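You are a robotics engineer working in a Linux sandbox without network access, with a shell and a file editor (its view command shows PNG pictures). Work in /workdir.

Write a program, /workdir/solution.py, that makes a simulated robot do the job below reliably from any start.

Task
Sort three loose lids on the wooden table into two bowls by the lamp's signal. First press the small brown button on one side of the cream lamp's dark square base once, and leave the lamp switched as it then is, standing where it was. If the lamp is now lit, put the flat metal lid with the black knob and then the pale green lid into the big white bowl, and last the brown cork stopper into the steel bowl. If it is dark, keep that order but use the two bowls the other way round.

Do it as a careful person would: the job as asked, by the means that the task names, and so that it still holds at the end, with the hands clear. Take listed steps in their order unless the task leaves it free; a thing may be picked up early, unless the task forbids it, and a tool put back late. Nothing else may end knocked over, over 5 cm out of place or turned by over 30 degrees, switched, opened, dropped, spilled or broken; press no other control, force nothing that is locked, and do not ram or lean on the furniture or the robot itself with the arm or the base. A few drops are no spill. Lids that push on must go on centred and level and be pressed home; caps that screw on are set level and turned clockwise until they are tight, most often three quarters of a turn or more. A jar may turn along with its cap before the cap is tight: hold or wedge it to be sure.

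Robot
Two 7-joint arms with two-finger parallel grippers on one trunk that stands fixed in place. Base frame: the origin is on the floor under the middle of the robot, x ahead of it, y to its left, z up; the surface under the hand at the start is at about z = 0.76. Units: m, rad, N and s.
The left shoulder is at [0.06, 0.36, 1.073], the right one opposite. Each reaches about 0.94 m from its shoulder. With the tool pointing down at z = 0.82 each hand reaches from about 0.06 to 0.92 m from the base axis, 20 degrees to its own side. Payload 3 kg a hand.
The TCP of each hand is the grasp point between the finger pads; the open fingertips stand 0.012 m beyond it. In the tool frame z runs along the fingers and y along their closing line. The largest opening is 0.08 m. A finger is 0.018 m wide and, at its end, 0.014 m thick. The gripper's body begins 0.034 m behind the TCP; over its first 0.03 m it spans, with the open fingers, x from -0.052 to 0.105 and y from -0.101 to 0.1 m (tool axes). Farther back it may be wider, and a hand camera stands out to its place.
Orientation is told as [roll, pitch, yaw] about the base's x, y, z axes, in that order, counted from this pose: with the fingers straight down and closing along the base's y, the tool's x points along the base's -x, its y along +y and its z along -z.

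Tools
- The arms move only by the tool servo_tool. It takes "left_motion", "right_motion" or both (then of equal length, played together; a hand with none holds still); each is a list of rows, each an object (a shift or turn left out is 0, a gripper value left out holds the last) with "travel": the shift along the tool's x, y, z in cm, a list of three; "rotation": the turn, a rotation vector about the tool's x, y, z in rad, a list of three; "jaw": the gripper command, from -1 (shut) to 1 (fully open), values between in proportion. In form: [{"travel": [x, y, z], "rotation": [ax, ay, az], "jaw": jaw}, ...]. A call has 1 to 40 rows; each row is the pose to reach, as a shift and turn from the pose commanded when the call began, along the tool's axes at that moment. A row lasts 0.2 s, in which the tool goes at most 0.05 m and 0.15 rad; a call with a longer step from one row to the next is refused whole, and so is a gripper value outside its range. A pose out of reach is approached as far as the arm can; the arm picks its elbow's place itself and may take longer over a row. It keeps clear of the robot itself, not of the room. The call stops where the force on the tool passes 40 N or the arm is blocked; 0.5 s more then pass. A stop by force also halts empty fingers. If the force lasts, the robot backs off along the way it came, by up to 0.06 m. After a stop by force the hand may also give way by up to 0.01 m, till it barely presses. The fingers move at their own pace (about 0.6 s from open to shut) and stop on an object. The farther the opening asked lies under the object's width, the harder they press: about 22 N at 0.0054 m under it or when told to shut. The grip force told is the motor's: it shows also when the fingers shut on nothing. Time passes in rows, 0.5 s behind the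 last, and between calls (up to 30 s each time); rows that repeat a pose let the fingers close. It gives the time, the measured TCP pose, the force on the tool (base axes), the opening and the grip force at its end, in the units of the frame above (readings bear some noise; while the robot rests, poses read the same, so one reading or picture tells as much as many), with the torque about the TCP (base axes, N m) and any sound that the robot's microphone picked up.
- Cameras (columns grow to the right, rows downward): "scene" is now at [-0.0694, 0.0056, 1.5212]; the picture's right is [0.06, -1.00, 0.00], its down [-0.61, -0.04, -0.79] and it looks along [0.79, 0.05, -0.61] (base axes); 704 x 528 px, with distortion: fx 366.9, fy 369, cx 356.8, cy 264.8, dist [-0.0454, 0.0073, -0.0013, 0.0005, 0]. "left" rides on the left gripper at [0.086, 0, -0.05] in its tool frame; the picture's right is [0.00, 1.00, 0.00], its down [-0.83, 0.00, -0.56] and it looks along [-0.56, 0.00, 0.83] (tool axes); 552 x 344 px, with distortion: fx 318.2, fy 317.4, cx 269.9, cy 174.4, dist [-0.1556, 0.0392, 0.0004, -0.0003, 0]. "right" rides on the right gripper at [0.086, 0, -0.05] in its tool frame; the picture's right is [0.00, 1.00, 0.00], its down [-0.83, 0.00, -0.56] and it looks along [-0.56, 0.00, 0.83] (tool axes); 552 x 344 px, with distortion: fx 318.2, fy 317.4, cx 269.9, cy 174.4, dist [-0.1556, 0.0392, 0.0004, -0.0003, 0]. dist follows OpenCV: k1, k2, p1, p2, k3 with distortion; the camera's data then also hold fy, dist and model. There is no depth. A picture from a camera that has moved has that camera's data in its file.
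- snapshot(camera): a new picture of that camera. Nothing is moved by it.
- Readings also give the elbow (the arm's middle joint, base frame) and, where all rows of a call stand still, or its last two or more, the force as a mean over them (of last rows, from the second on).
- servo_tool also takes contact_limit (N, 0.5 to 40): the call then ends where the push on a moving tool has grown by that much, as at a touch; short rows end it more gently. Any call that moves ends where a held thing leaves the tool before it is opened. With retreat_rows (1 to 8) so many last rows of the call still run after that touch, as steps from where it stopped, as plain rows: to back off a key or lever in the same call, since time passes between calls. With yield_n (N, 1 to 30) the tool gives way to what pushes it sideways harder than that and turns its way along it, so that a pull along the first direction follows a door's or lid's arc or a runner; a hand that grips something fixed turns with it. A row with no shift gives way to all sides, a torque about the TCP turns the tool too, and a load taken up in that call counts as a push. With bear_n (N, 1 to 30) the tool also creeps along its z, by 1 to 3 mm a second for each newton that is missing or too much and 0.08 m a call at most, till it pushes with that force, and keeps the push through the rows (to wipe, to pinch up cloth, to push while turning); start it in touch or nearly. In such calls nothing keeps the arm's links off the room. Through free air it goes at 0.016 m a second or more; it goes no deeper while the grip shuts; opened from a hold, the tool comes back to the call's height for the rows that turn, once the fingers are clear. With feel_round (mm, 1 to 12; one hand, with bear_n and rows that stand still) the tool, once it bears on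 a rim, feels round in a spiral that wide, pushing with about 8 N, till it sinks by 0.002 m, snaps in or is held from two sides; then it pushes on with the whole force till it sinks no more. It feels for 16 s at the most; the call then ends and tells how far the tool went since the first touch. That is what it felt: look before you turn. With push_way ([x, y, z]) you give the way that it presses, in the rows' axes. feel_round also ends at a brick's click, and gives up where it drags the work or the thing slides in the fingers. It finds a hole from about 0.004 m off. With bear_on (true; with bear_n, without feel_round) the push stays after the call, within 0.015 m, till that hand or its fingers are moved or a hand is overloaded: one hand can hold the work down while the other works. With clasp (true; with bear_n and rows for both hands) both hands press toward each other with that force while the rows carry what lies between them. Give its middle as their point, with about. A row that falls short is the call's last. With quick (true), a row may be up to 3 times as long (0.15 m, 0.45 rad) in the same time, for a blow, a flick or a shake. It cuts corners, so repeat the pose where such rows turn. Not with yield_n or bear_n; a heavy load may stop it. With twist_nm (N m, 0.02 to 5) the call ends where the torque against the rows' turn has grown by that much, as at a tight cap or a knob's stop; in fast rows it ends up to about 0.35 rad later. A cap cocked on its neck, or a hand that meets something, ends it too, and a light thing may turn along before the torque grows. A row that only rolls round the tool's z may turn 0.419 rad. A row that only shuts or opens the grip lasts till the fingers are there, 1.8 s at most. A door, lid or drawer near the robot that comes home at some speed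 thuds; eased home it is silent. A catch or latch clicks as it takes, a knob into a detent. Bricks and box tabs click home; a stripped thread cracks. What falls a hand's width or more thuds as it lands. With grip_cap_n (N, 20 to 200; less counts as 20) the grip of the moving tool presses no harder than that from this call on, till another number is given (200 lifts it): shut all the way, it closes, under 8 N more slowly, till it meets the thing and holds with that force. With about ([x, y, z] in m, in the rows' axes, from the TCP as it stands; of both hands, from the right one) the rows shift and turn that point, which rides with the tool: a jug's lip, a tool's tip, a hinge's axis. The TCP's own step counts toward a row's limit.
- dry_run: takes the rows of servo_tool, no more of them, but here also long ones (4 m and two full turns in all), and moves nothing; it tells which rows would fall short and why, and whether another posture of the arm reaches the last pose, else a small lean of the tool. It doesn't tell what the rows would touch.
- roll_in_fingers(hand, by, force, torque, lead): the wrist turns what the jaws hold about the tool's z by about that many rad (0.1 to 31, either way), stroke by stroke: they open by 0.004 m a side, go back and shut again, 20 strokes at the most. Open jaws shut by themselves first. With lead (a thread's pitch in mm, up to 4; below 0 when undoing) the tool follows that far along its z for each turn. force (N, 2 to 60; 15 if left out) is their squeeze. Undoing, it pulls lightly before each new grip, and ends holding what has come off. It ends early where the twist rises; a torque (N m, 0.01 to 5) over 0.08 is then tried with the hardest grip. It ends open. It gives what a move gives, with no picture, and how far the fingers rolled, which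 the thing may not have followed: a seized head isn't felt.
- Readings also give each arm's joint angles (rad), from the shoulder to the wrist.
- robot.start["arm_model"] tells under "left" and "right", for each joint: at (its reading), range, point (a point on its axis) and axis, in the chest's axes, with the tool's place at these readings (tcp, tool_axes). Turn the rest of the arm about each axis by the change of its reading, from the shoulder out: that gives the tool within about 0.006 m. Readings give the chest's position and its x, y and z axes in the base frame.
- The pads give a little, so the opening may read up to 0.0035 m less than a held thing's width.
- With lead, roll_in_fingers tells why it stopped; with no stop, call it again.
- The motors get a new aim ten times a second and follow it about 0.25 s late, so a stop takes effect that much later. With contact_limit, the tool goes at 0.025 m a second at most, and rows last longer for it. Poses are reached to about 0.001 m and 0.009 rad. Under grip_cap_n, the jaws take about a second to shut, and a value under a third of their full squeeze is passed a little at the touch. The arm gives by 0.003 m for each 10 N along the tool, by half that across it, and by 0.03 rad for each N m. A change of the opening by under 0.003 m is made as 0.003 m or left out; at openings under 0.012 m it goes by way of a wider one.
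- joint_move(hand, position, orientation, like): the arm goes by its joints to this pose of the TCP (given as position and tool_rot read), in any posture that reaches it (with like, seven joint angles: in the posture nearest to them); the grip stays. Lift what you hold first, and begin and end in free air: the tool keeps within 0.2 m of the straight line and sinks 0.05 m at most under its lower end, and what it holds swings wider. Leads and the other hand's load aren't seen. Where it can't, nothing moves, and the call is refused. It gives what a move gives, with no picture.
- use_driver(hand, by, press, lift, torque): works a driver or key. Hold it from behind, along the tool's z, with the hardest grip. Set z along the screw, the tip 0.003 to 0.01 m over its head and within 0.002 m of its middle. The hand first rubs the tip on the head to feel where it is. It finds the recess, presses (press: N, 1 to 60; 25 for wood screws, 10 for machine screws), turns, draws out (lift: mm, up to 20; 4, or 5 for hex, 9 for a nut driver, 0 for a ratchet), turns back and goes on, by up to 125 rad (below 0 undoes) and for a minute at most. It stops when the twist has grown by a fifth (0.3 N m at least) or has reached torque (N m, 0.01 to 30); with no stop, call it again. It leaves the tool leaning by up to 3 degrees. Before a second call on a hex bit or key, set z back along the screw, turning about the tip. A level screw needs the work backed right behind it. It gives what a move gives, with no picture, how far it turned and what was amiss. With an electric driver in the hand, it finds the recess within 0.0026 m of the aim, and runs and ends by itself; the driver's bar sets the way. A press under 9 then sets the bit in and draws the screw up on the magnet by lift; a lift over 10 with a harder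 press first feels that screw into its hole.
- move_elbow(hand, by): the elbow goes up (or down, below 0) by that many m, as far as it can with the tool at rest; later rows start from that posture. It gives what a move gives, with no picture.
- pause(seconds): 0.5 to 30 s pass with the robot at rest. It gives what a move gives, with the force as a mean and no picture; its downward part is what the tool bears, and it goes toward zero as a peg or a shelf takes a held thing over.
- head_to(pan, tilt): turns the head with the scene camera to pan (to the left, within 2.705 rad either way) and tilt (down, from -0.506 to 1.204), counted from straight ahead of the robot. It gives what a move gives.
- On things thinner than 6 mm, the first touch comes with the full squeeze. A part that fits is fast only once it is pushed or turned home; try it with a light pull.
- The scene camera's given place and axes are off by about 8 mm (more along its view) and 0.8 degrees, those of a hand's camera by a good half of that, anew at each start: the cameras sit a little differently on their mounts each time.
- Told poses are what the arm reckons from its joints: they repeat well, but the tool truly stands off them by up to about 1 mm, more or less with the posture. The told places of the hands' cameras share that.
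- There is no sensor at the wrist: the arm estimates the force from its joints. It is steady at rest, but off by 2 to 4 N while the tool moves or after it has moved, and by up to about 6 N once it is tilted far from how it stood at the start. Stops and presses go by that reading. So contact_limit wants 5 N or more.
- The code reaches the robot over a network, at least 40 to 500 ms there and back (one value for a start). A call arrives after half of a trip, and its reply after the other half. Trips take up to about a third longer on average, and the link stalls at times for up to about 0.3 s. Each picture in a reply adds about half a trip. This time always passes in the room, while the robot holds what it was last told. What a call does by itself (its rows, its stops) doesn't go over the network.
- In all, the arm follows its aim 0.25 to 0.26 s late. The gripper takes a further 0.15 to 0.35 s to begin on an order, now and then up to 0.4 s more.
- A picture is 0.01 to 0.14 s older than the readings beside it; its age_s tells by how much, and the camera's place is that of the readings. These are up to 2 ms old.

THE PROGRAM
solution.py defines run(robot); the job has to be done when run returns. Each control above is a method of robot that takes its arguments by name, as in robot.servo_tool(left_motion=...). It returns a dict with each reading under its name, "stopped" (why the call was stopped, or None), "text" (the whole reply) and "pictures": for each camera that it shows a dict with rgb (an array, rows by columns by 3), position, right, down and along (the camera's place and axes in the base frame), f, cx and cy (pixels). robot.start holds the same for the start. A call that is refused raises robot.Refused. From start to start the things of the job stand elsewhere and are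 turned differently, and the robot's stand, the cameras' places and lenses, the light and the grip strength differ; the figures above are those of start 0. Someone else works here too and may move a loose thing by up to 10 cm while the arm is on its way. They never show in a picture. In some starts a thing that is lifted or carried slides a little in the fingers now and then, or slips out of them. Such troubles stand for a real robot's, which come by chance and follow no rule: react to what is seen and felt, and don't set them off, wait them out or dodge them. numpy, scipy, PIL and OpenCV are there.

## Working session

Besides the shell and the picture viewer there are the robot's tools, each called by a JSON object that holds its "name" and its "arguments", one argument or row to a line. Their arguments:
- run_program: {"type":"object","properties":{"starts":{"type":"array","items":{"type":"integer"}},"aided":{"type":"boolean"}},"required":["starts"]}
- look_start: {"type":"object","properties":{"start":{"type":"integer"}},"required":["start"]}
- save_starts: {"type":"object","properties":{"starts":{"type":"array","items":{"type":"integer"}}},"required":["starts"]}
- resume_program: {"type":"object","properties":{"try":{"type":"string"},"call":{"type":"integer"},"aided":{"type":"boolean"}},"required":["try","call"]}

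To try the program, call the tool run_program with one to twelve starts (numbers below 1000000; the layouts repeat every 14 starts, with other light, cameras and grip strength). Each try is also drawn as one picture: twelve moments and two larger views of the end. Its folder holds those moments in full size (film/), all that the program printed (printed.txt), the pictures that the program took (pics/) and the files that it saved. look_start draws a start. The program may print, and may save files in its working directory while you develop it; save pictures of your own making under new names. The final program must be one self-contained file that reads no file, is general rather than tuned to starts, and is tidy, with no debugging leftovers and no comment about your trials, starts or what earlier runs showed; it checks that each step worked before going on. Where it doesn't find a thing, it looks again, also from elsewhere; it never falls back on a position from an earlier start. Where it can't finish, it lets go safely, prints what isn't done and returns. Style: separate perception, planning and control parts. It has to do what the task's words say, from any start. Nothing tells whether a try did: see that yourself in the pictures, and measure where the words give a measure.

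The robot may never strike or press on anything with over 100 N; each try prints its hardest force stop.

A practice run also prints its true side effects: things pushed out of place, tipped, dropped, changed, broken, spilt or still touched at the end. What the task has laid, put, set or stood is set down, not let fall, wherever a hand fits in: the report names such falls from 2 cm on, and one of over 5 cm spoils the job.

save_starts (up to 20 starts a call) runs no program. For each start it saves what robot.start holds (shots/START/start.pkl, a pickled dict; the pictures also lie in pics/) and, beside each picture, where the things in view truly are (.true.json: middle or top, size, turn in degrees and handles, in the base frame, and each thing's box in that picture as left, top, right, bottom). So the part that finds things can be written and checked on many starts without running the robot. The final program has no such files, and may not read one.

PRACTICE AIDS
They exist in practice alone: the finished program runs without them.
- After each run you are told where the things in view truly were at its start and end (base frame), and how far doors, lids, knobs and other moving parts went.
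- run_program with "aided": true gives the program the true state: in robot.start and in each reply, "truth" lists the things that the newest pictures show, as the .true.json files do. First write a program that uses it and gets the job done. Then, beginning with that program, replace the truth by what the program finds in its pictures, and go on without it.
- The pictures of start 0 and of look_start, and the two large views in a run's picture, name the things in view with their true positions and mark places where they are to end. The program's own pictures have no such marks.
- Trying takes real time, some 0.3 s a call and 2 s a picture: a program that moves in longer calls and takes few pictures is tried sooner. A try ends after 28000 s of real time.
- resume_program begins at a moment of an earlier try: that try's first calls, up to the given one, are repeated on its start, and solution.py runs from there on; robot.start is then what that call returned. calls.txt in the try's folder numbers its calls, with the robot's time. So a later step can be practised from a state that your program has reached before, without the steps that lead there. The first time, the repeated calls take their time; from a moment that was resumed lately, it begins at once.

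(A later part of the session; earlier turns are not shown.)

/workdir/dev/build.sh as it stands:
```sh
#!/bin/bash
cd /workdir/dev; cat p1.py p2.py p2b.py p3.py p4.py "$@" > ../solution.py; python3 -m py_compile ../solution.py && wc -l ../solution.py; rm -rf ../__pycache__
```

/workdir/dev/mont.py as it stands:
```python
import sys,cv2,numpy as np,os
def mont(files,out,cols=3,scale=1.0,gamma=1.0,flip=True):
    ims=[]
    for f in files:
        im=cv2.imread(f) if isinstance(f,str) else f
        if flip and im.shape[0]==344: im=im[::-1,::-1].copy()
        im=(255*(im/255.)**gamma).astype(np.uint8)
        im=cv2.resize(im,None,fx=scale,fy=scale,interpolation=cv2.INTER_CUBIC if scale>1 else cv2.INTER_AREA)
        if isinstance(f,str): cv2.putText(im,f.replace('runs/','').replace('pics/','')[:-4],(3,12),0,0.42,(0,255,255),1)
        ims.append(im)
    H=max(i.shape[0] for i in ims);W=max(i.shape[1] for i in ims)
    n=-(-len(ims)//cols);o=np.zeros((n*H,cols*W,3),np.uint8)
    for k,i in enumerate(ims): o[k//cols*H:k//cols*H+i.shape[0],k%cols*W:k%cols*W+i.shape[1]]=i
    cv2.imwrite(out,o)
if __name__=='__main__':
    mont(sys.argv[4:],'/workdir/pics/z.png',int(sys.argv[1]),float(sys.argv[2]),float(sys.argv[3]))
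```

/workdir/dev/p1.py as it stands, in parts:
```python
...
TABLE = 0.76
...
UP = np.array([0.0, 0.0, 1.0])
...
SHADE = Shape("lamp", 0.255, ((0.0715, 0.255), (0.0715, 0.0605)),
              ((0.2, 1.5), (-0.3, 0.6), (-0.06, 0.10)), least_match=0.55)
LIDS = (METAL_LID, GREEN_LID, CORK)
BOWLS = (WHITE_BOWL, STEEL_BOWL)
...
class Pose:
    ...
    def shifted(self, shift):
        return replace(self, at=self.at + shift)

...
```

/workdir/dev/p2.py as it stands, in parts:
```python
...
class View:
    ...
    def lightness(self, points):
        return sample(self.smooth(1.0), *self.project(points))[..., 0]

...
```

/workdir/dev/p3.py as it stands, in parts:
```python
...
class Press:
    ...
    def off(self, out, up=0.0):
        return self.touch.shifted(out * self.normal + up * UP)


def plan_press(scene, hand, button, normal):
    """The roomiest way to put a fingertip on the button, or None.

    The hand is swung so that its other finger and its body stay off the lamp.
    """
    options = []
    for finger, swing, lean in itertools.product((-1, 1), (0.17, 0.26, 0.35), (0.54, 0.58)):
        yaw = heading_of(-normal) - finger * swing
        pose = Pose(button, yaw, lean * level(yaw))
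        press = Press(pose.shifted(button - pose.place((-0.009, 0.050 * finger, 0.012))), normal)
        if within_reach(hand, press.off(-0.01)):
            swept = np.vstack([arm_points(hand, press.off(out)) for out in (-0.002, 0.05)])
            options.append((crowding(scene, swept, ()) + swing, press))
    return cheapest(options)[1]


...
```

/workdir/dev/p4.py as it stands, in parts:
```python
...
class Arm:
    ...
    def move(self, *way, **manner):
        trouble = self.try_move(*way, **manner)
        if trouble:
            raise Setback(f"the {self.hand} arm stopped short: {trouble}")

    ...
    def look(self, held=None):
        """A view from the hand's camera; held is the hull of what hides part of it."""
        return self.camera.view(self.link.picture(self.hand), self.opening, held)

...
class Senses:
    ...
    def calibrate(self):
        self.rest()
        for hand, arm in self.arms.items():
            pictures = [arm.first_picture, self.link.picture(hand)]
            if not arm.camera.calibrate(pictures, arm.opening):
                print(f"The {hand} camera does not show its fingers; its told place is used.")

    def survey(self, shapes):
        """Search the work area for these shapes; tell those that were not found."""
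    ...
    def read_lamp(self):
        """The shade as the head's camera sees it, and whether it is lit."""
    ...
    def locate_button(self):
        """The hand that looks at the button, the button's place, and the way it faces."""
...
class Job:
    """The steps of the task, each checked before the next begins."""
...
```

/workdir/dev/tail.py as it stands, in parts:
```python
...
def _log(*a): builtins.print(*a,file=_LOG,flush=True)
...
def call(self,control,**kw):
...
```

{"name": "run_program", "arguments": {
  "starts": [20,21,22,23,24,25,26,27,28,29,30,31]
}}

```text
start 20: the program ran to its end; ended at 203 s after 97 calls; force stops 0; side effects: teapot lid was let fall 3 cm into its place; picture: runs/010_start20/film.png
truly, at the start (base frame, m): night lamp button middle [0.642, 0.19, 0.782], slid to -0.0 (shut 0.0, open 0.002); phin lid middle [0.687, -0.122, 0.769], turned 85.0 degrees; noodle bowl middle [0.72, 0.02, 0.796], turned 0.0 degrees; teapot lid middle [0.73, -0.338, 0.777], turned 88.0 degrees; flask cork middle [0.711, -0.584, 0.785], turned -70.0 degrees; steel weighing bowl middle [0.81, -0.453, 0.786], turned 179.0 degrees; rechargeable night lamp middle [0.72, 0.23, 0.887], turned -90.0 degrees; juice glass middle [0.86, -0.07, 0.81], turned 11.0 degrees; stone pestle middle [0.89, 0.092, 0.778], turned 4.0 degrees; stone mortar middle [0.9, 0.2, 0.8], turned 0.0 degrees
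truly, at the end (base frame, m): night lamp button middle [0.642, 0.19, 0.782], slid to -0.0 (shut 0.0, open 0.002); phin lid middle [0.722, 0.021, 0.773], turned 70.0 degrees; noodle bowl middle [0.72, 0.02, 0.796], turned 0.0 degrees; teapot lid middle [0.725, 0.034, 0.797], turned 119.0 degrees; flask cork middle [0.817, -0.454, 0.789], turned -58.0 degrees; steel weighing bowl middle [0.81, -0.453, 0.786], turned 179.0 degrees
truly, parts that move: night lamp button slides from 0 (shut) to 2 (open) mm: -0 at the start, -0 to 1.3 on the way, -0 at the end; citrus press lever turns from 0 (shut) to 80 (open) degrees: 0 at the start, 0 to 0 on the way, 0 at the end; sealer arm turns from 0 (shut) to 20 (open) degrees: -0 at the start, -0 to -0 on the way, -0 at the end; sealer time dial turns from 0 (shut) to 180 (open) degrees: 0 at the start, 0 to 0 on the way, 0 at the end; calculator clear key slides from 0 (shut) to 2 (open) mm: -0 at the start, -0 to -0 on the way, -0 at the end; packing scale tare button slides from 0 (shut) to 2 (open) mm: -0 at the start, -0 to -0 on the way, -0 at the end; calculator one key slides from 0 (shut) to 2 (open) mm: -0 at the start, -0 to -0 on the way, -0 at the end; calculator four key slides from 0 (shut) to 2 (open) mm: -0 at the start, -0 to -0 on the way, -0 at the end
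The lamp is now lit.
The metal lid is in the white bowl.
Moving the green lid: it is no longer where it was.
The green lid is in the white bowl.
The cork stopper is in the steel bowl.
The job is done.

start 21: the program ran to its end; ended at 225 s after 91 calls; force stops 0; side effects: none; picture: runs/010_start21/film.png
truly, at the start (base frame, m): night lamp button middle [0.642, 0.24, 0.782], slid to -0.0 (shut 0.0, open 0.002); phin lid middle [0.65, -0.078, 0.769], turned -113.0 degrees; noodle bowl middle [0.72, 0.07, 0.796], turned 0.0 degrees; teapot lid middle [0.708, -0.196, 0.777], turned -113.0 degrees; flask cork middle [0.743, -0.33, 0.785], turned -5.0 degrees; steel weighing bowl middle [0.87, -0.3, 0.786], turned 3.0 degrees; rechargeable night lamp middle [0.72, 0.28, 0.887], turned -90.0 degrees
truly, at the end (base frame, m): phin lid middle [0.721, 0.071, 0.773], turned -77.0 degrees; noodle bowl middle [0.72, 0.07, 0.796], turned 0.0 degrees; teapot lid middle [0.721, 0.07, 0.799], turned -94.0 degrees; flask cork middle [0.871, -0.3, 0.789], turned -3.0 degrees; steel weighing bowl middle [0.87, -0.3, 0.786], turned 3.0 degrees
truly, parts that move: night lamp button slides from 0 (shut) to 2 (open) mm: -0 at the start, -0 to 2 on the way, -0 at the end; citrus press lever turns from 0 (shut) to 80 (open) degrees: 0 at the start, 0 to 0 on the way, 0 at the end; sealer arm turns from 0 (shut) to 20 (open) degrees: -0 at the start, -0 to -0 on the way, -0 at the end; sealer time dial turns from 0 (shut) to 180 (open) degrees: 0 at the start, 0 to 0 on the way, 0 at the end
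The lamp is now lit.
The metal lid is in the white bowl.
The green lid is in the white bowl.
The cork stopper is in the steel bowl.
The job is done.

start 22: the program ran to its end; ended at 201 s after 92 calls; force stops 0; side effects: none; picture: runs/010_start22/film.png
truly, at the start (base frame, m): night lamp button middle [0.642, 0.24, 0.782], slid to -0.0 (shut 0.0, open 0.002); phin lid middle [0.582, -0.103, 0.769], turned 67.0 degrees; noodle bowl middle [0.72, 0.07, 0.796], turned 0.0 degrees; teapot lid middle [0.719, -0.149, 0.777], turned -20.0 degrees; flask cork middle [0.745, -0.477, 0.785], turned -135.0 degrees; steel weighing bowl middle [0.87, -0.3, 0.786], turned 3.0 degrees; rechargeable night lamp middle [0.72, 0.28, 0.887], turned -90.0 degrees
truly, at the end (base frame, m): phin lid middle [0.721, 0.071, 0.773], turned -67.0 degrees; noodle bowl middle [0.72, 0.07, 0.796], turned 0.0 degrees; teapot lid middle [0.72, 0.07, 0.799], turned -17.0 degrees; flask cork middle [0.872, -0.298, 0.789], turned -133.0 degrees; steel weighing bowl middle [0.87, -0.3, 0.786], turned 3.0 degrees
truly, parts that move: night lamp button slides from 0 (shut) to 2 (open) mm: -0 at the start, -0 to 1.2 on the way, -0 at the end; citrus press lever turns from 0 (shut) to 80 (open) degrees: 0 at the start, 0 to 0 on the way, 0 at the end; sealer arm turns from 0 (shut) to 20 (open) degrees: -0 at the start, -0 to -0 on the way, -0 at the end; packing scale tare button slides from 0 (shut) to 2 (open) mm: -0 at the start, -0 to -0 on the way, -0 at the end; calculator clear key slides from 0 (shut) to 2 (open) mm: -0 at the start, -0 to -0 on the way, -0 at the end; sealer time dial turns from 0 (shut) to 180 (open) degrees: 0 at the start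, 0 to 0 on the way, 0 at the end
The lamp is now lit.
The metal lid is in the white bowl.
The green lid is in the white bowl.
The cork stopper is in the steel bowl.
The job is done.

start 23: the program ran to its end; ended at 171 s after 90 calls; force stops 0; side effects: none; picture: runs/010_start23/film.png
truly, at the start (base frame, m): night lamp button middle [0.642, 0.19, 0.782], slid to -0.0 (shut 0.0, open 0.002); phin lid middle [0.556, -0.098, 0.769], turned -94.0 degrees; noodle bowl middle [0.72, 0.02, 0.796], turned 0.0 degrees; teapot lid middle [0.68, -0.243, 0.777], turned 3.0 degrees; flask cork middle [0.63, -0.44, 0.785], turned 92.0 degrees; steel weighing bowl middle [0.87, -0.35, 0.786], turned 3.0 degrees; rechargeable night lamp middle [0.72, 0.23, 0.887], turned -90.0 degrees
truly, at the end (base frame, m): night lamp button middle [0.642, 0.19, 0.782], slid to -0.0 (shut 0.0, open 0.002); phin lid middle [0.72, 0.019, 0.773], turned -176.0 degrees; noodle bowl middle [0.72, 0.02, 0.796], turned 0.0 degrees; teapot lid middle [0.719, 0.025, 0.799], turned -62.0 degrees; flask cork middle [0.871, -0.35, 0.789], turned 100.0 degrees; steel weighing bowl middle [0.87, -0.35, 0.786], turned 3.0 degrees
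truly, parts that move: night lamp button slides from 0 (shut) to 2 (open) mm: -0 at the start, -0 to 1.1 on the way, -0 at the end; citrus press lever turns from 0 (shut) to 80 (open) degrees: 0 at the start, 0 to 0 on the way, 0 at the end; sealer arm turns from 0 (shut) to 20 (open) degrees: -0 at the start, -0 to -0 on the way, -0 at the end; sealer time dial turns from 0 (shut) to 180 (open) degrees: 0 at the start, 0 to 0 on the way, 0 at the end
The lamp is now lit.
The metal lid is in the white bowl.
The green lid is in the white bowl.
The cork stopper is in the steel bowl.
The job is done.

start 24: the program ran to its end; ended at 113 s after 48 calls; force stops 0; side effects: none; picture: runs/010_start24/film.png
truly, at the start (base frame, m): night lamp button middle [0.642, 0.29, 0.782], slid to -0.0 (shut 0.0, open 0.002); phin lid middle [0.581, -0.022, 0.769], turned -4.0 degrees; noodle bowl middle [0.72, 0.12, 0.796], turned 0.0 degrees; teapot lid middle [0.679, -0.143, 0.777], turned -154.0 degrees; flask cork middle [0.618, -0.248, 0.785], turned 96.0 degrees; steel weighing bowl middle [0.87, -0.25, 0.786], turned 3.0 degrees; rechargeable night lamp middle [0.72, 0.33, 0.887], turned -90.0 degrees
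truly, at the end (base frame, m): night lamp button middle [0.647, 0.289, 0.782], slid to -0.0 (shut 0.0, open 0.002); phin lid middle [0.568, -0.11, 0.769], turned -5.0 degrees; noodle bowl middle [0.72, 0.12, 0.796], turned 0.0 degrees; teapot lid middle [0.679, -0.143, 0.777], turned -154.0 degrees; flask cork middle [0.618, -0.248, 0.785], turned 96.0 degrees; steel weighing bowl middle [0.87, -0.25, 0.786], turned 3.0 degrees
truly, parts that move: night lamp button slides from 0 (shut) to 2 (open) mm: -0 at the start, -0 to 1.2 on the way, -0 at the end
The lamp is now lit.
Moving the metal lid: it is no longer where it was.
Moving the metal lid: the left arm stopped short: the pose is out of reach.
Giving up: the left arm stopped short: the pose is out of reach.
Not done: sort the metal lid; sort the green lid; sort the cork stopper.

start 25: the program ran to its end; ended at 168 s after 89 calls; force stops 0; side effects: none; picture: runs/010_start25/film.png
truly, at the start (base frame, m): night lamp button middle [0.642, 0.24, 0.782], slid to -0.0 (shut 0.0, open 0.002); phin lid middle [0.591, -0.146, 0.769], turned 148.0 degrees; noodle bowl middle [0.627, 0.033, 0.796], turned 87.0 degrees; teapot lid middle [0.702, -0.197, 0.777], turned -110.0 degrees; flask cork middle [0.75, -0.502, 0.785], turned -58.0 degrees; steel weighing bowl middle [0.87, -0.3, 0.786], turned 3.0 degrees; rechargeable night lamp middle [0.72, 0.28, 0.887], turned -90.0 degrees; stone pestle middle [0.89, 0.142, 0.778], turned 4.0 degrees; stone mortar middle [0.9, 0.25, 0.8], turned 0.0 degrees; juice glass middle [0.86, -0.02, 0.81], turned 11.0 degrees
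truly, at the end (base frame, m): night lamp button middle [0.643, 0.24, 0.782], slid to -0.0 (shut 0.0, open 0.002); phin lid middle [0.628, 0.034, 0.773], turned 137.0 degrees; noodle bowl middle [0.627, 0.033, 0.796], turned 87.0 degrees; teapot lid middle [0.629, 0.035, 0.799], turned -65.0 degrees; flask cork middle [0.873, -0.3, 0.789], turned -18.0 degrees; steel weighing bowl middle [0.87, -0.3, 0.786], turned 3.0 degrees
truly, parts that move: night lamp button slides from 0 (shut) to 2 (open) mm: -0 at the start, -0 to 0.5 on the way, -0 at the end; citrus press lever turns from 0 (shut) to 80 (open) degrees: 0 at the start, 0 to 0 on the way, 0 at the end; sealer arm turns from 0 (shut) to 20 (open) degrees: -0 at the start, -0 to -0 on the way, -0 at the end; packing scale tare button slides from 0 (shut) to 2 (open) mm: -0 at the start, -0 to -0 on the way, -0 at the end; calculator clear key slides from 0 (shut) to 2 (open) mm: -0 at the start, -0 to -0 on the way, -0 at the end; sealer time dial turns from 0 (shut) to 180 (open) degrees: 0 at the start, 0 to 0 on the way, 0 at the end
The lamp is now lit.
The metal lid is in the white bowl.
The green lid is in the white bowl.
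The cork stopper is in the steel bowl.
The job is done.

start 26: the program ran to its end; ended at 209 s after 99 calls; force stops 0; side effects: none; picture: runs/010_start26/film.png
truly, at the start (base frame, m): night lamp button middle [0.642, 0.24, 0.782], slid to -0.0 (shut 0.0, open 0.002); phin lid middle [0.572, -0.16, 0.769], turned -86.0 degrees; noodle bowl middle [0.72, 0.07, 0.796], turned 0.0 degrees; teapot lid middle [0.71, -0.205, 0.777], turned -95.0 degrees; flask cork middle [0.655, -0.314, 0.785], turned -77.0 degrees; steel weighing bowl middle [0.793, -0.357, 0.786], turned 6.0 degrees; rechargeable night lamp middle [0.72, 0.28, 0.887], turned -90.0 degrees; stone pestle middle [0.89, 0.142, 0.778], turned 4.0 degrees; stone mortar middle [0.9, 0.25, 0.8], turned 0.0 degrees; juice glass middle [0.86, -0.02, 0.81], turned 11.0 degrees
truly, at the end (base frame, m): phin lid middle [0.72, 0.07, 0.773], turned 140.0 degrees; noodle bowl middle [0.72, 0.07, 0.796], turned 0.0 degrees; teapot lid middle [0.734, 0.074, 0.797], turned -77.0 degrees; flask cork middle [0.794, -0.358, 0.789], turned -123.0 degrees; steel weighing bowl middle [0.793, -0.357, 0.786], turned 5.0 degrees
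truly, parts that move: night lamp button slides from 0 (shut) to 2 (open) mm: -0 at the start, -0 to 0.9 on the way, -0 at the end; citrus press lever turns from 0 (shut) to 80 (open) degrees: 0 at the start, 0 to 0 on the way, 0 at the end; sealer arm turns from 0 (shut) to 20 (open) degrees: -0 at the start, -0 to -0 on the way, -0 at the end
The lamp is now lit.
The metal lid is in the white bowl.
The green lid is in the white bowl.
Moving the cork stopper: it is no longer where it was.
The cork stopper is in the steel bowl.
The job is done.

start 27: the program ran to its end; ended at 212 s after 91 calls; force stops 0; side effects: teapot lid was let fall 5 cm into its place; picture: runs/010_start27/film.png
truly, at the start (base frame, m): night lamp button middle [0.692, 0.24, 0.782], slid to -0.0 (shut 0.0, open 0.002); phin lid middle [0.611, -0.13, 0.769], turned -13.0 degrees; noodle bowl middle [0.77, 0.07, 0.796], turned 0.0 degrees; teapot lid middle [0.688, -0.234, 0.777], turned -84.0 degrees; flask cork middle [0.886, -0.452, 0.785], turned -106.0 degrees; steel weighing bowl middle [0.92, -0.3, 0.786], turned 3.0 degrees
truly, at the end (base frame, m): phin lid middle [0.769, 0.068, 0.773], turned 102.0 degrees; noodle bowl middle [0.77, 0.07, 0.796], turned 0.0 degrees; teapot lid middle [0.78, 0.078, 0.796], turned -64.0 degrees; flask cork middle [0.921, -0.301, 0.789], turned -131.0 degrees; steel weighing bowl middle [0.92, -0.3, 0.786], turned 3.0 degrees
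truly, parts that move: night lamp button slides from 0 (shut) to 2 (open) mm: -0 at the start, -0 to 1.5 on the way, -0 at the end; citrus press lever turns from 0 (shut) to 80 (open) degrees: 0 at the start, 0 to 0 on the way, 0 at the end; sealer arm turns from 0 (shut) to 20 (open) degrees: -0 at the start, -0 to -0 on the way, -0 at the end; packing scale tare button slides from 0 (shut) to 2 (open) mm: -0 at the start, -0 to -0 on the way, -0 at the end; ice shaver crank turns from 0 (shut) to 360 (open) degrees: -0 at the start, -0 to -0 on the way, -0 at the end
The lamp is now lit.
The metal lid is in the white bowl.
The green lid is in the white bowl.
The cork stopper is in the steel bowl.
The job is done.

start 28: the program ran to its end; ended at 198 s after 91 calls; force stops 0; side effects: none; picture: runs/010_start28/film.png
truly, at the start (base frame, m): night lamp button middle [0.692, 0.29, 0.782], slid to -0.0 (shut 0.0, open 0.002); phin lid middle [0.688, -0.057, 0.769], turned 82.0 degrees; noodle bowl middle [0.738, 0.13, 0.796], turned -95.0 degrees; teapot lid middle [0.772, -0.156, 0.777], turned -96.0 degrees; flask cork middle [0.67, -0.419, 0.785], turned -96.0 degrees; steel weighing bowl middle [0.92, -0.25, 0.786], turned 3.0 degrees; rechargeable night lamp middle [0.77, 0.33, 0.887], turned -90.0 degrees; juice glass middle [0.91, 0.03, 0.81], turned 11.0 degrees; stone pestle middle [0.94, 0.192, 0.778], turned 4.0 degrees
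truly, at the end (base frame, m): night lamp button middle [0.693, 0.29, 0.782], slid to -0.0 (shut 0.0, open 0.002); phin lid middle [0.738, 0.131, 0.773], turned 133.0 degrees; noodle bowl middle [0.738, 0.13, 0.796], turned -95.0 degrees; teapot lid middle [0.739, 0.13, 0.799], turned -87.0 degrees; flask cork middle [0.922, -0.25, 0.789], turned -59.0 degrees; steel weighing bowl middle [0.92, -0.25, 0.786], turned 3.0 degrees
truly, parts that move: night lamp button slides from 0 (shut) to 2 (open) mm: -0 at the start, -0 to 1.4 on the way, -0 at the end; citrus press lever turns from 0 (shut) to 80 (open) degrees: 0 at the start, 0 to 0 on the way, 0 at the end; sealer arm turns from 0 (shut) to 20 (open) degrees: -0 at the start, -0 to -0 on the way, -0 at the end
The lamp is now lit.
The metal lid is in the white bowl.
The green lid is in the white bowl.
The cork stopper is in the steel bowl.
The job is done.

start 29: the program ran to its end; ended at 167 s after 76 calls; force stops 0; side effects: none; picture: runs/010_start29/film.png
truly, at the start (base frame, m): night lamp button middle [0.692, 0.39, 0.782], slid to -0.0 (shut 0.0, open 0.002); phin lid middle [0.617, -0.014, 0.769], turned 64.0 degrees; noodle bowl middle [0.77, 0.22, 0.796], turned 0.0 degrees; teapot lid middle [0.735, -0.051, 0.777], turned 62.0 degrees; flask cork middle [0.667, -0.382, 0.785], turned 111.0 degrees; steel weighing bowl middle [0.92, -0.15, 0.786], turned 3.0 degrees; rechargeable night lamp middle [0.77, 0.43, 0.887], turned -90.0 degrees
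truly, at the end (base frame, m): night lamp button middle [0.693, 0.39, 0.782], slid to -0.0 (shut 0.0, open 0.002); phin lid middle [0.769, 0.22, 0.773], turned -165.0 degrees; noodle bowl middle [0.77, 0.22, 0.796], turned 0.0 degrees; teapot lid middle [0.77, 0.221, 0.799], turned 59.0 degrees; flask cork middle [0.667, -0.382, 0.785], turned 111.0 degrees; steel weighing bowl middle [0.92, -0.15, 0.786], turned 3.0 degrees
truly, parts that move: night lamp button slides from 0 (shut) to 2 (open) mm: -0 at the start, -0 to 1.7 on the way, -0 at the end; citrus press lever turns from 0 (shut) to 80 (open) degrees: 0 at the start, 0 to 0 on the way, 0 at the end
The lamp is now lit.
The metal lid is in the white bowl.
The green lid is in the white bowl.
Giving up: no hand can bring the cork stopper to the steel bowl.
Not done: sort the cork stopper.

start 30: the program ran to its end; ended at 238 s after 92 calls; force stops 0; side effects: none; picture: runs/010_start30/film.png
truly, at the start (base frame, m): night lamp button middle [0.642, 0.29, 0.782], slid to -0.0 (shut 0.0, open 0.002); phin lid middle [0.6, -0.104, 0.769], turned -172.0 degrees; noodle bowl middle [0.692, 0.1, 0.796], turned 90.0 degrees; teapot lid middle [0.72, -0.13, 0.777], turned 0.0 degrees; flask cork middle [0.591, -0.435, 0.785], turned 145.0 degrees; steel weighing bowl middle [0.87, -0.25, 0.786], turned 3.0 degrees; rechargeable night lamp middle [0.72, 0.33, 0.887], turned -90.0 degrees; juice glass middle [0.86, 0.03, 0.81], turned 11.0 degrees
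truly, at the end (base frame, m): phin lid middle [0.693, 0.1, 0.773], turned 145.0 degrees; noodle bowl middle [0.692, 0.1, 0.796], turned 90.0 degrees; teapot lid middle [0.683, 0.088, 0.797], turned -10.0 degrees; flask cork middle [0.872, -0.251, 0.789], turned 137.0 degrees; steel weighing bowl middle [0.87, -0.25, 0.786], turned 3.0 degrees
truly, parts that move: night lamp button slides from 0 (shut) to 2 (open) mm: -0 at the start, -0 to 1.3 on the way, -0 at the end; citrus press lever turns from 0 (shut) to 80 (open) degrees: 0 at the start, 0 to 0 on the way, 0 at the end; sealer arm turns from 0 (shut) to 20 (open) degrees: -0 at the start, -0 to -0 on the way, -0 at the end; ice shaver crank turns from 0 (shut) to 360 (open) degrees: -0 at the start, -0 to -0 on the way, -0 at the end
The lamp is now lit.
The metal lid is in the white bowl.
The green lid is in the white bowl.
The cork stopper is in the steel bowl.
The job is done.

start 31: the program ran to its end; ended at 176 s after 88 calls; force stops 0; side effects: none; picture: runs/010_start31/film.png
truly, at the start (base frame, m): night lamp button middle [0.642, 0.24, 0.782], slid to -0.0 (shut 0.0, open 0.002); phin lid middle [0.613, -0.098, 0.769], turned 37.0 degrees; noodle bowl middle [0.697, 0.065, 0.796], turned 85.0 degrees; teapot lid middle [0.72, -0.18, 0.777], turned 0.0 degrees; flask cork middle [0.717, -0.513, 0.785], turned -57.0 degrees; steel weighing bowl middle [0.87, -0.3, 0.786], turned 3.0 degrees; rechargeable night lamp middle [0.72, 0.28, 0.887], turned -90.0 degrees
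truly, at the end (base frame, m): night lamp button middle [0.642, 0.24, 0.782], slid to -0.0 (shut 0.0, open 0.002); noodle bowl middle [0.697, 0.065, 0.796], turned 85.0 degrees; teapot lid middle [0.869, -0.3, 0.799], turned 1.0 degrees; flask cork middle [0.698, 0.066, 0.789], turned 50.0 degrees; steel weighing bowl middle [0.87, -0.3, 0.786], turned 3.0 degrees
truly, parts that move: night lamp button slides from 0 (shut) to 2 (open) mm: -0 at the start, -0 to 1.2 on the way, -0 at the end; sealer arm turns from 0 (shut) to 20 (open) degrees: -0 at the start, -0 to -0 on the way, -0 at the end; sealer time dial turns from 0 (shut) to 180 (open) degrees: 0 at the start, 0 to 0 on the way, 0 at the end; citrus press lever turns from 0 (shut) to 80 (open) degrees: 0 at the start, 0 to 0 on the way, 0 at the end; packing scale tare button slides from 0 (shut) to 2 (open) mm: -0 at the start, -0 to -0 on the way, -0 at the end; calculator clear key slides from 0 (shut) to 2 (open) mm: -0 at the start, -0 to -0 on the way, -0 at the end; calculator one key slides from 0 (shut) to 2 (open) mm: -0 at the start, -0 to -0 on the way, -0 at the end
The lamp is now dark.
The metal lid is in the steel bowl.
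The green lid is in the steel bowl.
The cork stopper is in the white bowl.
The job is done.
```

```bash
cd /workdir/runs && for s in 20 27; do echo == $s; awk '/metal lid is in/,/green lid is in/' 010_start$s/log.txt | grep -E "plan_|set_in|pick_up \[" | grep -v SNAP| tail -15 | cut -c1-190; done; echo == 24; grep -E "plan_tr|pick_up|PRINT|travel" 010_start24/log.txt | tail -9 | cut -c1-150; for s in 24 25; do grep -E "press \[|HEARD" 010_start$s/log.txt | cut -c1-90; done; grep -E "steel" 010_start29/log.txt | tail -3; grep is_lit 010_start31/log.txt; cd ..; python3 dev/mont.py 3 0.7 0.9 runs/010_start31/pics/*scene*.png $(ls runs/010_start31/film/*.png | tail -1)
```

```text
== 20
r t 112.2 pick_up [0.7304, -0.3378, 0.8118] [-0.9, 0.9, 2.2] 0.0396 0.1 
   plan_transfer put_into right at [0.6662, -0.3567, 0.7915] yaw 0 lean 0 | None cpu 0.3
r t 123.7 pick_up [0.6662, -0.3565, 0.881] [-0.2, 0.6, 2.0] 0.0396 0.1 
r t 125.8 pick_up [0.6667, -0.3581, 0.8117] [-1.5, 0.7, 1.2] 0.0396 0.0 
r t 128.5 pick_up [0.6658, -0.3583, 0.7917] [-0.3, 1.1, 2.6] 0.0396 0.1 
   plan_release set_in 0.0259 | at [0.7192, 0.0211, 0.8434] yaw 30 lean 0 cpu 0.0
   plan_carry carry [0.08, 0.08, 0.09, 0.1, 0.1, 0.1, 0.1, 0.1, 0.1, 0.1, 0.16, 0.16, 0.16, 0.16, 0.16, 0.16, 0.16] cpu 0.1
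r t 135.1 set_in/carry [0.7184, 0.0212, 0.9162] [-0.5, -0.7, 0.9] 0.0163 42.6 
   tracked set_in white bowl [0.7205, 0.0208, 0.76] tilt 0 score 1.16 cpu 0.1
r t 136.6 set_in/lower [0.7204, 0.021, 0.9167] [-0.2, 0.1, 0.5] 0.0163 42.2 
r t 140.1 set_in/lower [0.7203, 0.0204, 0.855] [-0.2, 0.4, 0.9] 0.0163 42.1 
r t 142.6 set_in/lower [0.7206, 0.0206, 0.8435] [0.3, 1.4, 2.2] 0.0163 42.2 
r t 144.1 set_in/lower/let_go/set_opening [0.7206, 0.0207, 0.8436] [0.2, 1.2, 2.6] 0.0313 0.0 
r t 145.8 set_in/lower/let_go [0.7204, 0.0214, 0.8738] [-0.2, 1.6, -0.4] 0.0313 0.2 
r t 147.9 set_in/lower/let_go/rise [0.7209, 0.0209, 0.9999] [-0.5, 0.1, 0.2] 0.0313 0.0 
== 27
   plan_transfer put_into right at [0.6903, -0.2349, 0.7935] yaw 11 lean 16 | None cpu 0.3
r t 130.6 pick_up [0.6904, -0.2351, 0.8837] [-1.4, 1.2, 0.1] 0.0394 0.1 
r t 132.8 pick_up [0.6898, -0.2343, 0.8137] [-0.3, -0.5, 0.1] 0.0394 0.1 
r t 135.6 pick_up [0.6882, -0.2341, 0.7929] [-2.1, 0.3, 0.9] 0.0394 0.0 
   plan_release set_in 0.157 | at [0.7727, 0.0697, 0.8627] yaw 31 lean 16 cpu 0.0
   plan_carry carry [0.08, 0.08, 0.08, 0.1, 0.1, 0.1, 0.1, 0.16, 0.16, 0.16, 0.16, 0.16, 0.16, 0.16] cpu 0.1
r t 141.8 set_in/carry [0.7732, 0.0701, 0.9191] [-2.0, -0.8, -1.2] 0.0168 26.1 
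   tracked set_in white bowl [0.772, 0.0706, 0.76] tilt 0 score 0.85 cpu 0.1
r t 143.4 set_in/lower [0.7717, 0.0707, 0.919] [-0.6, -1.1, -1.3] 0.0168 26.1 
r t 146.1 set_in/lower [0.772, 0.0698, 0.8747] [-1.4, -0.6, -0.9] 0.0168 26.3 
r t 148.9 set_in/lower [0.7719, 0.0711, 0.8626] [-0.7, 0.6, 0.2] 0.0168 26.1 
r t 150.4 set_in/lower/let_go/set_opening [0.7719, 0.0711, 0.8628] [-0.7, 0.6, 0.6] 0.0308 0.1 
r t 152.2 set_in/lower/let_go [0.7719, 0.071, 0.8924] [-0.9, 0.4, -0.7] 0.0308 0.1 
r t 154.1 set_in/lower/let_go/rise [0.7718, 0.0707, 1.0006] [-1.3, 1.6, 0.4] 0.0308 0.1 
== 24
l t 94.0 locate/looks_at/look_from/travel/rise [0.5816, -0.021, 0.9999] [1.9, 1.3, 0.0] 0.0347 0.1 
l t 99.9 locate/looks_at/look_from/travel [0.5476, 0.0003, 1.0897] [-0.1, 0.7, 0.2] 0.08 0.1 
   plan_transfer put_into left at [0.5642, -0.111, 0.7815] yaw -187 lean 0 | None cpu 0.5
l t 105.4 pick_up/travel [0.5584, -0.0679, 1.0913] [0.1, 1.3, -0.7] 0.08 0.0 
PRINT Moving the metal lid: the left arm stopped short: the pose is out of reach.
l t 107.5 locate/looks_at/look_from/travel [0.5518, -0.0724, 1.0904] [1.2, 2.0, -1.8] 0.08 0.0 
PRINT Giving up: the left arm stopped short: the pose is out of reach.
l t 113.0 withdraw/rest/travel [0.2983, 0.62, 1.0982] [0.7, 0.2, 0.0] 0.08 0.0 
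PRINT Not done: sort the metal lid; sort the green lid; sort the cork stopper.
l t 45.2 switch_lamp/press [0.5656, 0.2428, 0.8213] [-0.1, 1.9, -1.1] 0.08 0.0 
   find_button press [0.639  0.2878 0.782 ] cpu 0.0
l t 48.9 switch_lamp/press [0.6083, 0.2417, 0.7918] [-1.0, 2.3, -0.4] 0.08 0.0 
l t 50.0 switch_lamp/press [0.6132, 0.2415, 0.79] [-2.6, 1.1, 0.0] 0.08 0.0 
l t 51.1 switch_lamp/press [0.613, 0.2413, 0.7893] [-1.4, 2.0, 0.2] 0.08 0.1 
l t 52.2 switch_lamp/press [0.6153, 0.2419, 0.7875] [-1.9, 2.5, 0.1] 0.08 0.0 
l t 53.3 switch_lamp/press [0.6163, 0.241, 0.7861] [-0.8, 1.4, -0.5] 0.0798 0.1 
l t 54.4 switch_lamp/press [0.6175, 0.2417, 0.7853] [-2.6, 2.0, 2.5] 0.0798 0.0 
   HEARD click
l t 55.5 switch_lamp/press [0.6183, 0.242, 0.7833] [-3.4, 0.4, 2.9] 0.0798 0.0 
l t 56.6 switch_lamp/press [0.6206, 0.2415, 0.7825] [-0.3, 2.0, -0.8] 0.08 0.1 
l t 59.3 switch_lamp/press [0.5461, 0.2433, 0.887] [-1.5, 3.1, 0.0] 0.08 0.1 
l t 42.8 switch_lamp/press [0.5598, 0.2823, 0.8209] [1.1, -1.7, -1.3] 0.0801 0.0 
   find_button press [0.6398 0.2399 0.781 ] cpu 0.0
l t 46.1 switch_lamp/press [0.6039, 0.282, 0.7907] [-0.5, -1.6, 0.0] 0.0801 0.1 
l t 47.1 switch_lamp/press [0.6073, 0.2827, 0.7888] [1.0, -3.2, -0.8] 0.0801 0.0 
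l t 48.1 switch_lamp/press [0.6073, 0.2826, 0.7887] [0.2, -2.7, -0.5] 0.0801 0.1 
   HEARD click
l t 49.1 switch_lamp/press [0.6093, 0.2828, 0.7866] [-2.1, -0.7, 0.9] 0.0798 0.0 
l t 50.1 switch_lamp/press [0.611, 0.282, 0.7855] [-1.7, -1.0, 0.6] 0.0798 0.1 
l t 52.6 switch_lamp/press [0.5408, 0.2829, 0.8846] [1.4, -1.5, -0.8] 0.0801 0.1 
   tracked update steel bowl [0.9177, -0.1525, 0.76] tilt 0 score 1.00 cpu 0.1
   tracked update steel bowl [0.9285, -0.1454, 0.76] tilt 0 score 0.92 cpu 0.1
PRINT Giving up: no hand can bring the cork stopper to the steel bowl.
   is_lit read_lamp False cpu 0.0
   is_lit read_lamp False cpu 0.0
```

View /workdir/pics/z.png

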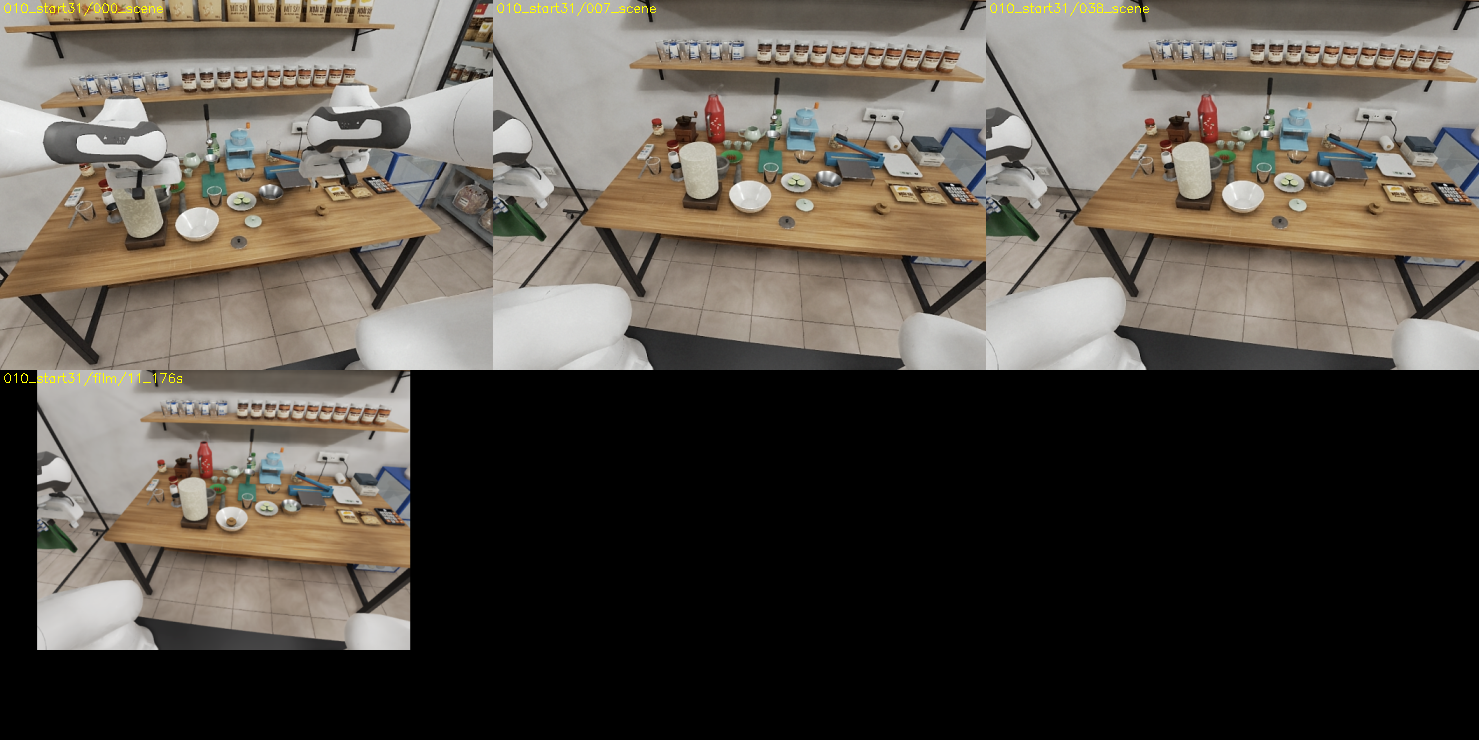

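```bash
cd /workdir/runs && grep -E "press \[|HEARD" 010_start31/log.txt | cut -c1-90; grep -c "HEARD" 010_*/log.txt | tr '\n' ' '; grep -h HEARD 010_*/log.txt | sort | uniq -c; ls 010_start31/film; grep -E "find_in_bowl metal" 010_start2[07]/log.txt; sed -n 24,36p 010_start31/calls.txt | cut -c1-120; python3 - <<'E'
import cv2
im=cv2.imread('010_start31/film.png'); cv2.imwrite('../pics/z.png',cv2.resize(im[720:850,90:640],None,fx=2.6,fy=2.6,interpolation=cv2.INTER_CUBIC))
E
```

```text
l t 42.0 switch_lamp/press [0.5689, 0.1924, 0.8214] [0.5, 1.7, -0.6] 0.08 0.0 
   find_button press [0.6411 0.2396 0.781 ] cpu 0.0
l t 45.4 switch_lamp/press [0.6122, 0.1927, 0.7916] [0.9, 2.1, 0.3] 0.08 0.0 
l t 46.4 switch_lamp/press [0.6158, 0.1923, 0.7886] [-1.1, 2.6, -0.5] 0.08 0.1 
   HEARD click
l t 47.4 switch_lamp/press [0.6177, 0.1927, 0.7884] [-1.4, 0.9, -0.1] 0.0798 0.0 
   HEARD click
l t 48.4 switch_lamp/press [0.6181, 0.193, 0.787] [-2.4, 0.6, 0.6] 0.0798 0.0 
l t 50.8 switch_lamp/press [0.5496, 0.1918, 0.886] [1.3, 0.5, -2.0] 0.08 0.1 
010_start20/log.txt:1 010_start21/log.txt:1 010_start22/log.txt:1 010_start23/log.txt:1 010_start24/log.txt:1 010_start25/log.txt:1 010_start26/log.txt:1 010_start27/log.txt:1 010_start28/log.txt:1 010_start29/log.txt:1 010_start30/log.txt:1 010_start31/log.txt:2      13    HEARD click
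00_0s.png
01_10s.png
02_35s.png
03_47s.png
04_59s.png
05_73s.png
06_92s.png
07_103s.png
08_123s.png
09_139s.png
10_163s.png
11_176s.png
010_start20/log.txt:   best_fit find_in_bowl metal lid [0.7114, 0.0137, 0.794] tilt 5 score 0.91 cpu 0.3
010_start27/log.txt:   best_fit find_in_bowl metal lid [0.7543, 0.075, 0.8112] tilt 3 score 1.05 cpu 0.4
24 47.4 s servo_tool
25 48.4 s servo_tool
26 50.8 s servo_tool
27 52.8 s servo_tool
28 57.4 s servo_tool
29 58.5 s head_to
30 58.6 s snapshot
31 63.1 s servo_tool
32 63.2 s snapshot
33 66.7 s servo_tool
34 68.9 s servo_tool
35 69.0 s snapshot
36 70.8 s servo_tool
```

View /workdir/pics/z.png

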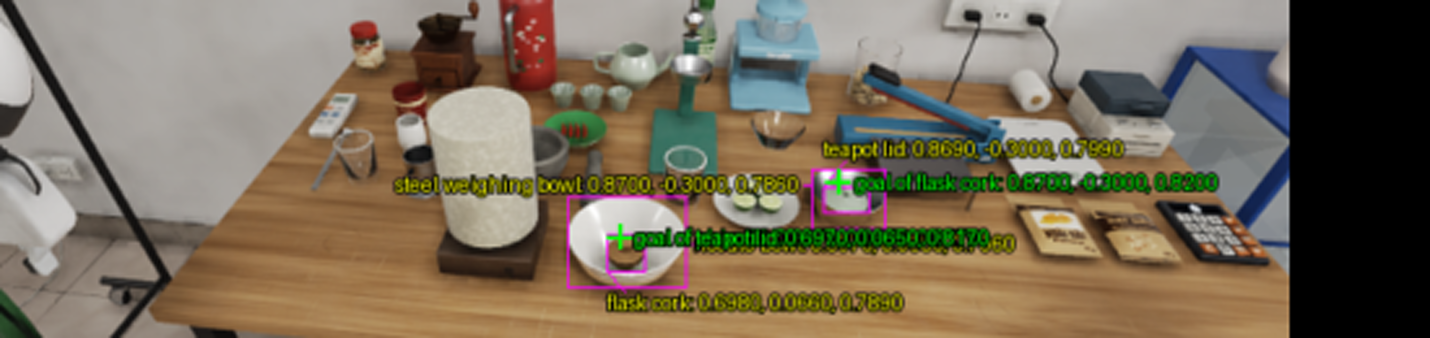

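```bash
cd /workdir/dev && sed -i 's/(-0.009, 0.050 \* finger, 0.012)/(-0.009, 0.053 * finger, 0.012)/' p3.py && cat > exp1.py <<'E'

def _do(self):
    S=self.senses; S.calibrate(); self.scene.things[SHADE],lit=S.read_lamp(); S.survey(BOWLS+LIDS)
    hand,button,normal=S.locate_button(); arm=S.arms[hand]
    press=plan_press(self.scene,hand,button,normal)
    arm.move(press.off(0.07,0.10),press.off(0.05,0.035),pace=0.02); arm.look()
    bt=lambda:np.array(_T['night lamp button']['handles'][0])
    _log('EXP err',(button-bt())*1e3,_T['night lamp button'])
    for name,pace,depth,slant,hold,twice in EXPS:
        b0=bt(); press.touch=press.touch.shifted(b0-button); button=b0
        arm.move(press.off(0.02,0.006*slant),press.off(0.006,0.006*slant),pace=0.01)
        L=0.006+depth; n=int(np.ceil(L/pace)); way=(-normal-slant*UP)@press.touch.axes*100
        rows=[{'travel':(way*L*(k+1)/n).tolist()} for k in range(n)]; rows+=rows[-1:]*hold+[{},{}]
        r=self.link.call('servo_tool',**{hand+'_motion':rows*(1+twice)})
        c=self.link.clicks; arm.move(press.off(0.05,0.035)); v=arm.look()
        p=np.array([b0*[1,1,0]+[0.01,0.04,TABLE+0.066]]); now=v.lightness(p)[0]>5.5
        _log('EXP',name,pace,depth,slant,hold,'heard',r.get('heard'),self.link.clicks-c,'toggled',now!=lit,v.lightness(p).round(2),'slid',((bt()-b0)*1e3).round(1)); lit=now
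        if twice: _log('EXP',r['text'][-300:].replace('\n',' '))
Job.do=_do
EXPS=[('shallow',.002,d,.7,1,0) for d in(0,.001,.002)]+[('slant',.002,.003,.7,1,0),('flat',.002,.003,0,1,0),('fast',.005,.003,.7,1,0),('fastflat',.005,.003,0,1,0)]*3+[('deep',.002,.007,.5,1,0),('deepfast',.005,.007,.5,1,0),('deepflat',.003,.007,0,1,0),('twice',.005,.003,.7,1,1)]
E
./build.sh tail.py exp1.py
```

```text
1410 ../solution.py
```

{"name": "run_program", "arguments": {
  "starts": [24,31,25],
  "aided": true
}}

```text
start 24: the program ran to its end; ended at 168 s after 99 calls; force stops 0; side effects: none; picture: runs/011_start24/film.png
truly, at the start (base frame, m): night lamp button middle [0.642, 0.29, 0.782], slid to -0.0 (shut 0.0, open 0.002); phin lid middle [0.581, -0.022, 0.769], turned -4.0 degrees; noodle bowl middle [0.72, 0.12, 0.796], turned 0.0 degrees; teapot lid middle [0.679, -0.143, 0.777], turned -154.0 degrees; flask cork middle [0.618, -0.248, 0.785], turned 96.0 degrees; steel weighing bowl middle [0.87, -0.25, 0.786], turned 3.0 degrees; rechargeable night lamp middle [0.72, 0.33, 0.887], turned -90.0 degrees
truly, at the end (base frame, m): night lamp button middle [0.674, 0.287, 0.782], slid to -0.0 (shut 0.0, open 0.002); phin lid middle [0.581, -0.022, 0.769], turned -4.0 degrees; noodle bowl middle [0.72, 0.12, 0.796], turned 0.0 degrees; teapot lid middle [0.679, -0.143, 0.777], turned -154.0 degrees; flask cork middle [0.618, -0.248, 0.785], turned 96.0 degrees; steel weighing bowl middle [0.87, -0.25, 0.786], turned 3.0 degrees
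truly, parts that move: night lamp button slides from 0 (shut) to 2 (open) mm: -0 at the start, -0 to -0 on the way, -0 at the end
Not done: press the lamp's button; sort the metal lid; sort the green lid; sort the cork stopper.

start 31: the program ran to its end; ended at 158 s after 99 calls; force stops 0; side effects: none; picture: runs/011_start31/film.png
truly, at the start (base frame, m): night lamp button middle [0.642, 0.24, 0.782], slid to -0.0 (shut 0.0, open 0.002); phin lid middle [0.613, -0.098, 0.769], turned 37.0 degrees; noodle bowl middle [0.697, 0.065, 0.796], turned 85.0 degrees; teapot lid middle [0.72, -0.18, 0.777], turned 0.0 degrees; flask cork middle [0.717, -0.513, 0.785], turned -57.0 degrees; steel weighing bowl middle [0.87, -0.3, 0.786], turned 3.0 degrees; rechargeable night lamp middle [0.72, 0.28, 0.887], turned -90.0 degrees
truly, at the end (base frame, m): night lamp button middle [0.669, 0.237, 0.782], slid to -0.0 (shut 0.0, open 0.002); phin lid middle [0.613, -0.098, 0.769], turned 37.0 degrees; noodle bowl middle [0.705, 0.063, 0.796], turned 83.0 degrees; teapot lid middle [0.72, -0.18, 0.777], turned 0.0 degrees; flask cork middle [0.717, -0.513, 0.785], turned -57.0 degrees; steel weighing bowl middle [0.87, -0.3, 0.786], turned 3.0 degrees
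truly, parts that move: night lamp button slides from 0 (shut) to 2 (open) mm: -0 at the start, -0 to -0 on the way, -0 at the end
Not done: press the lamp's button; sort the metal lid; sort the green lid; sort the cork stopper.

start 25: the program ran to its end; ended at 154 s after 99 calls; force stops 0; side effects: none; picture: runs/011_start25/film.png
truly, at the start (base frame, m): night lamp button middle [0.642, 0.24, 0.782], slid to -0.0 (shut 0.0, open 0.002); phin lid middle [0.591, -0.146, 0.769], turned 148.0 degrees; noodle bowl middle [0.627, 0.033, 0.796], turned 87.0 degrees; teapot lid middle [0.702, -0.197, 0.777], turned -110.0 degrees; flask cork middle [0.75, -0.502, 0.785], turned -58.0 degrees; steel weighing bowl middle [0.87, -0.3, 0.786], turned 3.0 degrees; rechargeable night lamp middle [0.72, 0.28, 0.887], turned -90.0 degrees; stone pestle middle [0.89, 0.142, 0.778], turned 4.0 degrees; stone mortar middle [0.9, 0.25, 0.8], turned 0.0 degrees; juice glass middle [0.86, -0.02, 0.81], turned 11.0 degrees
truly, at the end (base frame, m): night lamp button middle [0.677, 0.236, 0.782], slid to -0.0 (shut 0.0, open 0.002); phin lid middle [0.591, -0.146, 0.769], turned 148.0 degrees; noodle bowl middle [0.627, 0.033, 0.796], turned 87.0 degrees; teapot lid middle [0.702, -0.197, 0.777], turned -110.0 degrees; flask cork middle [0.75, -0.502, 0.785], turned -58.0 degrees; steel weighing bowl middle [0.87, -0.3, 0.786], turned 3.0 degrees
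truly, parts that move: night lamp button slides from 0 (shut) to 2 (open) mm: -0 at the start, -0 to -0 on the way, -0 at the end
Not done: press the lamp's button; sort the metal lid; sort the green lid; sort the cork stopper.
```

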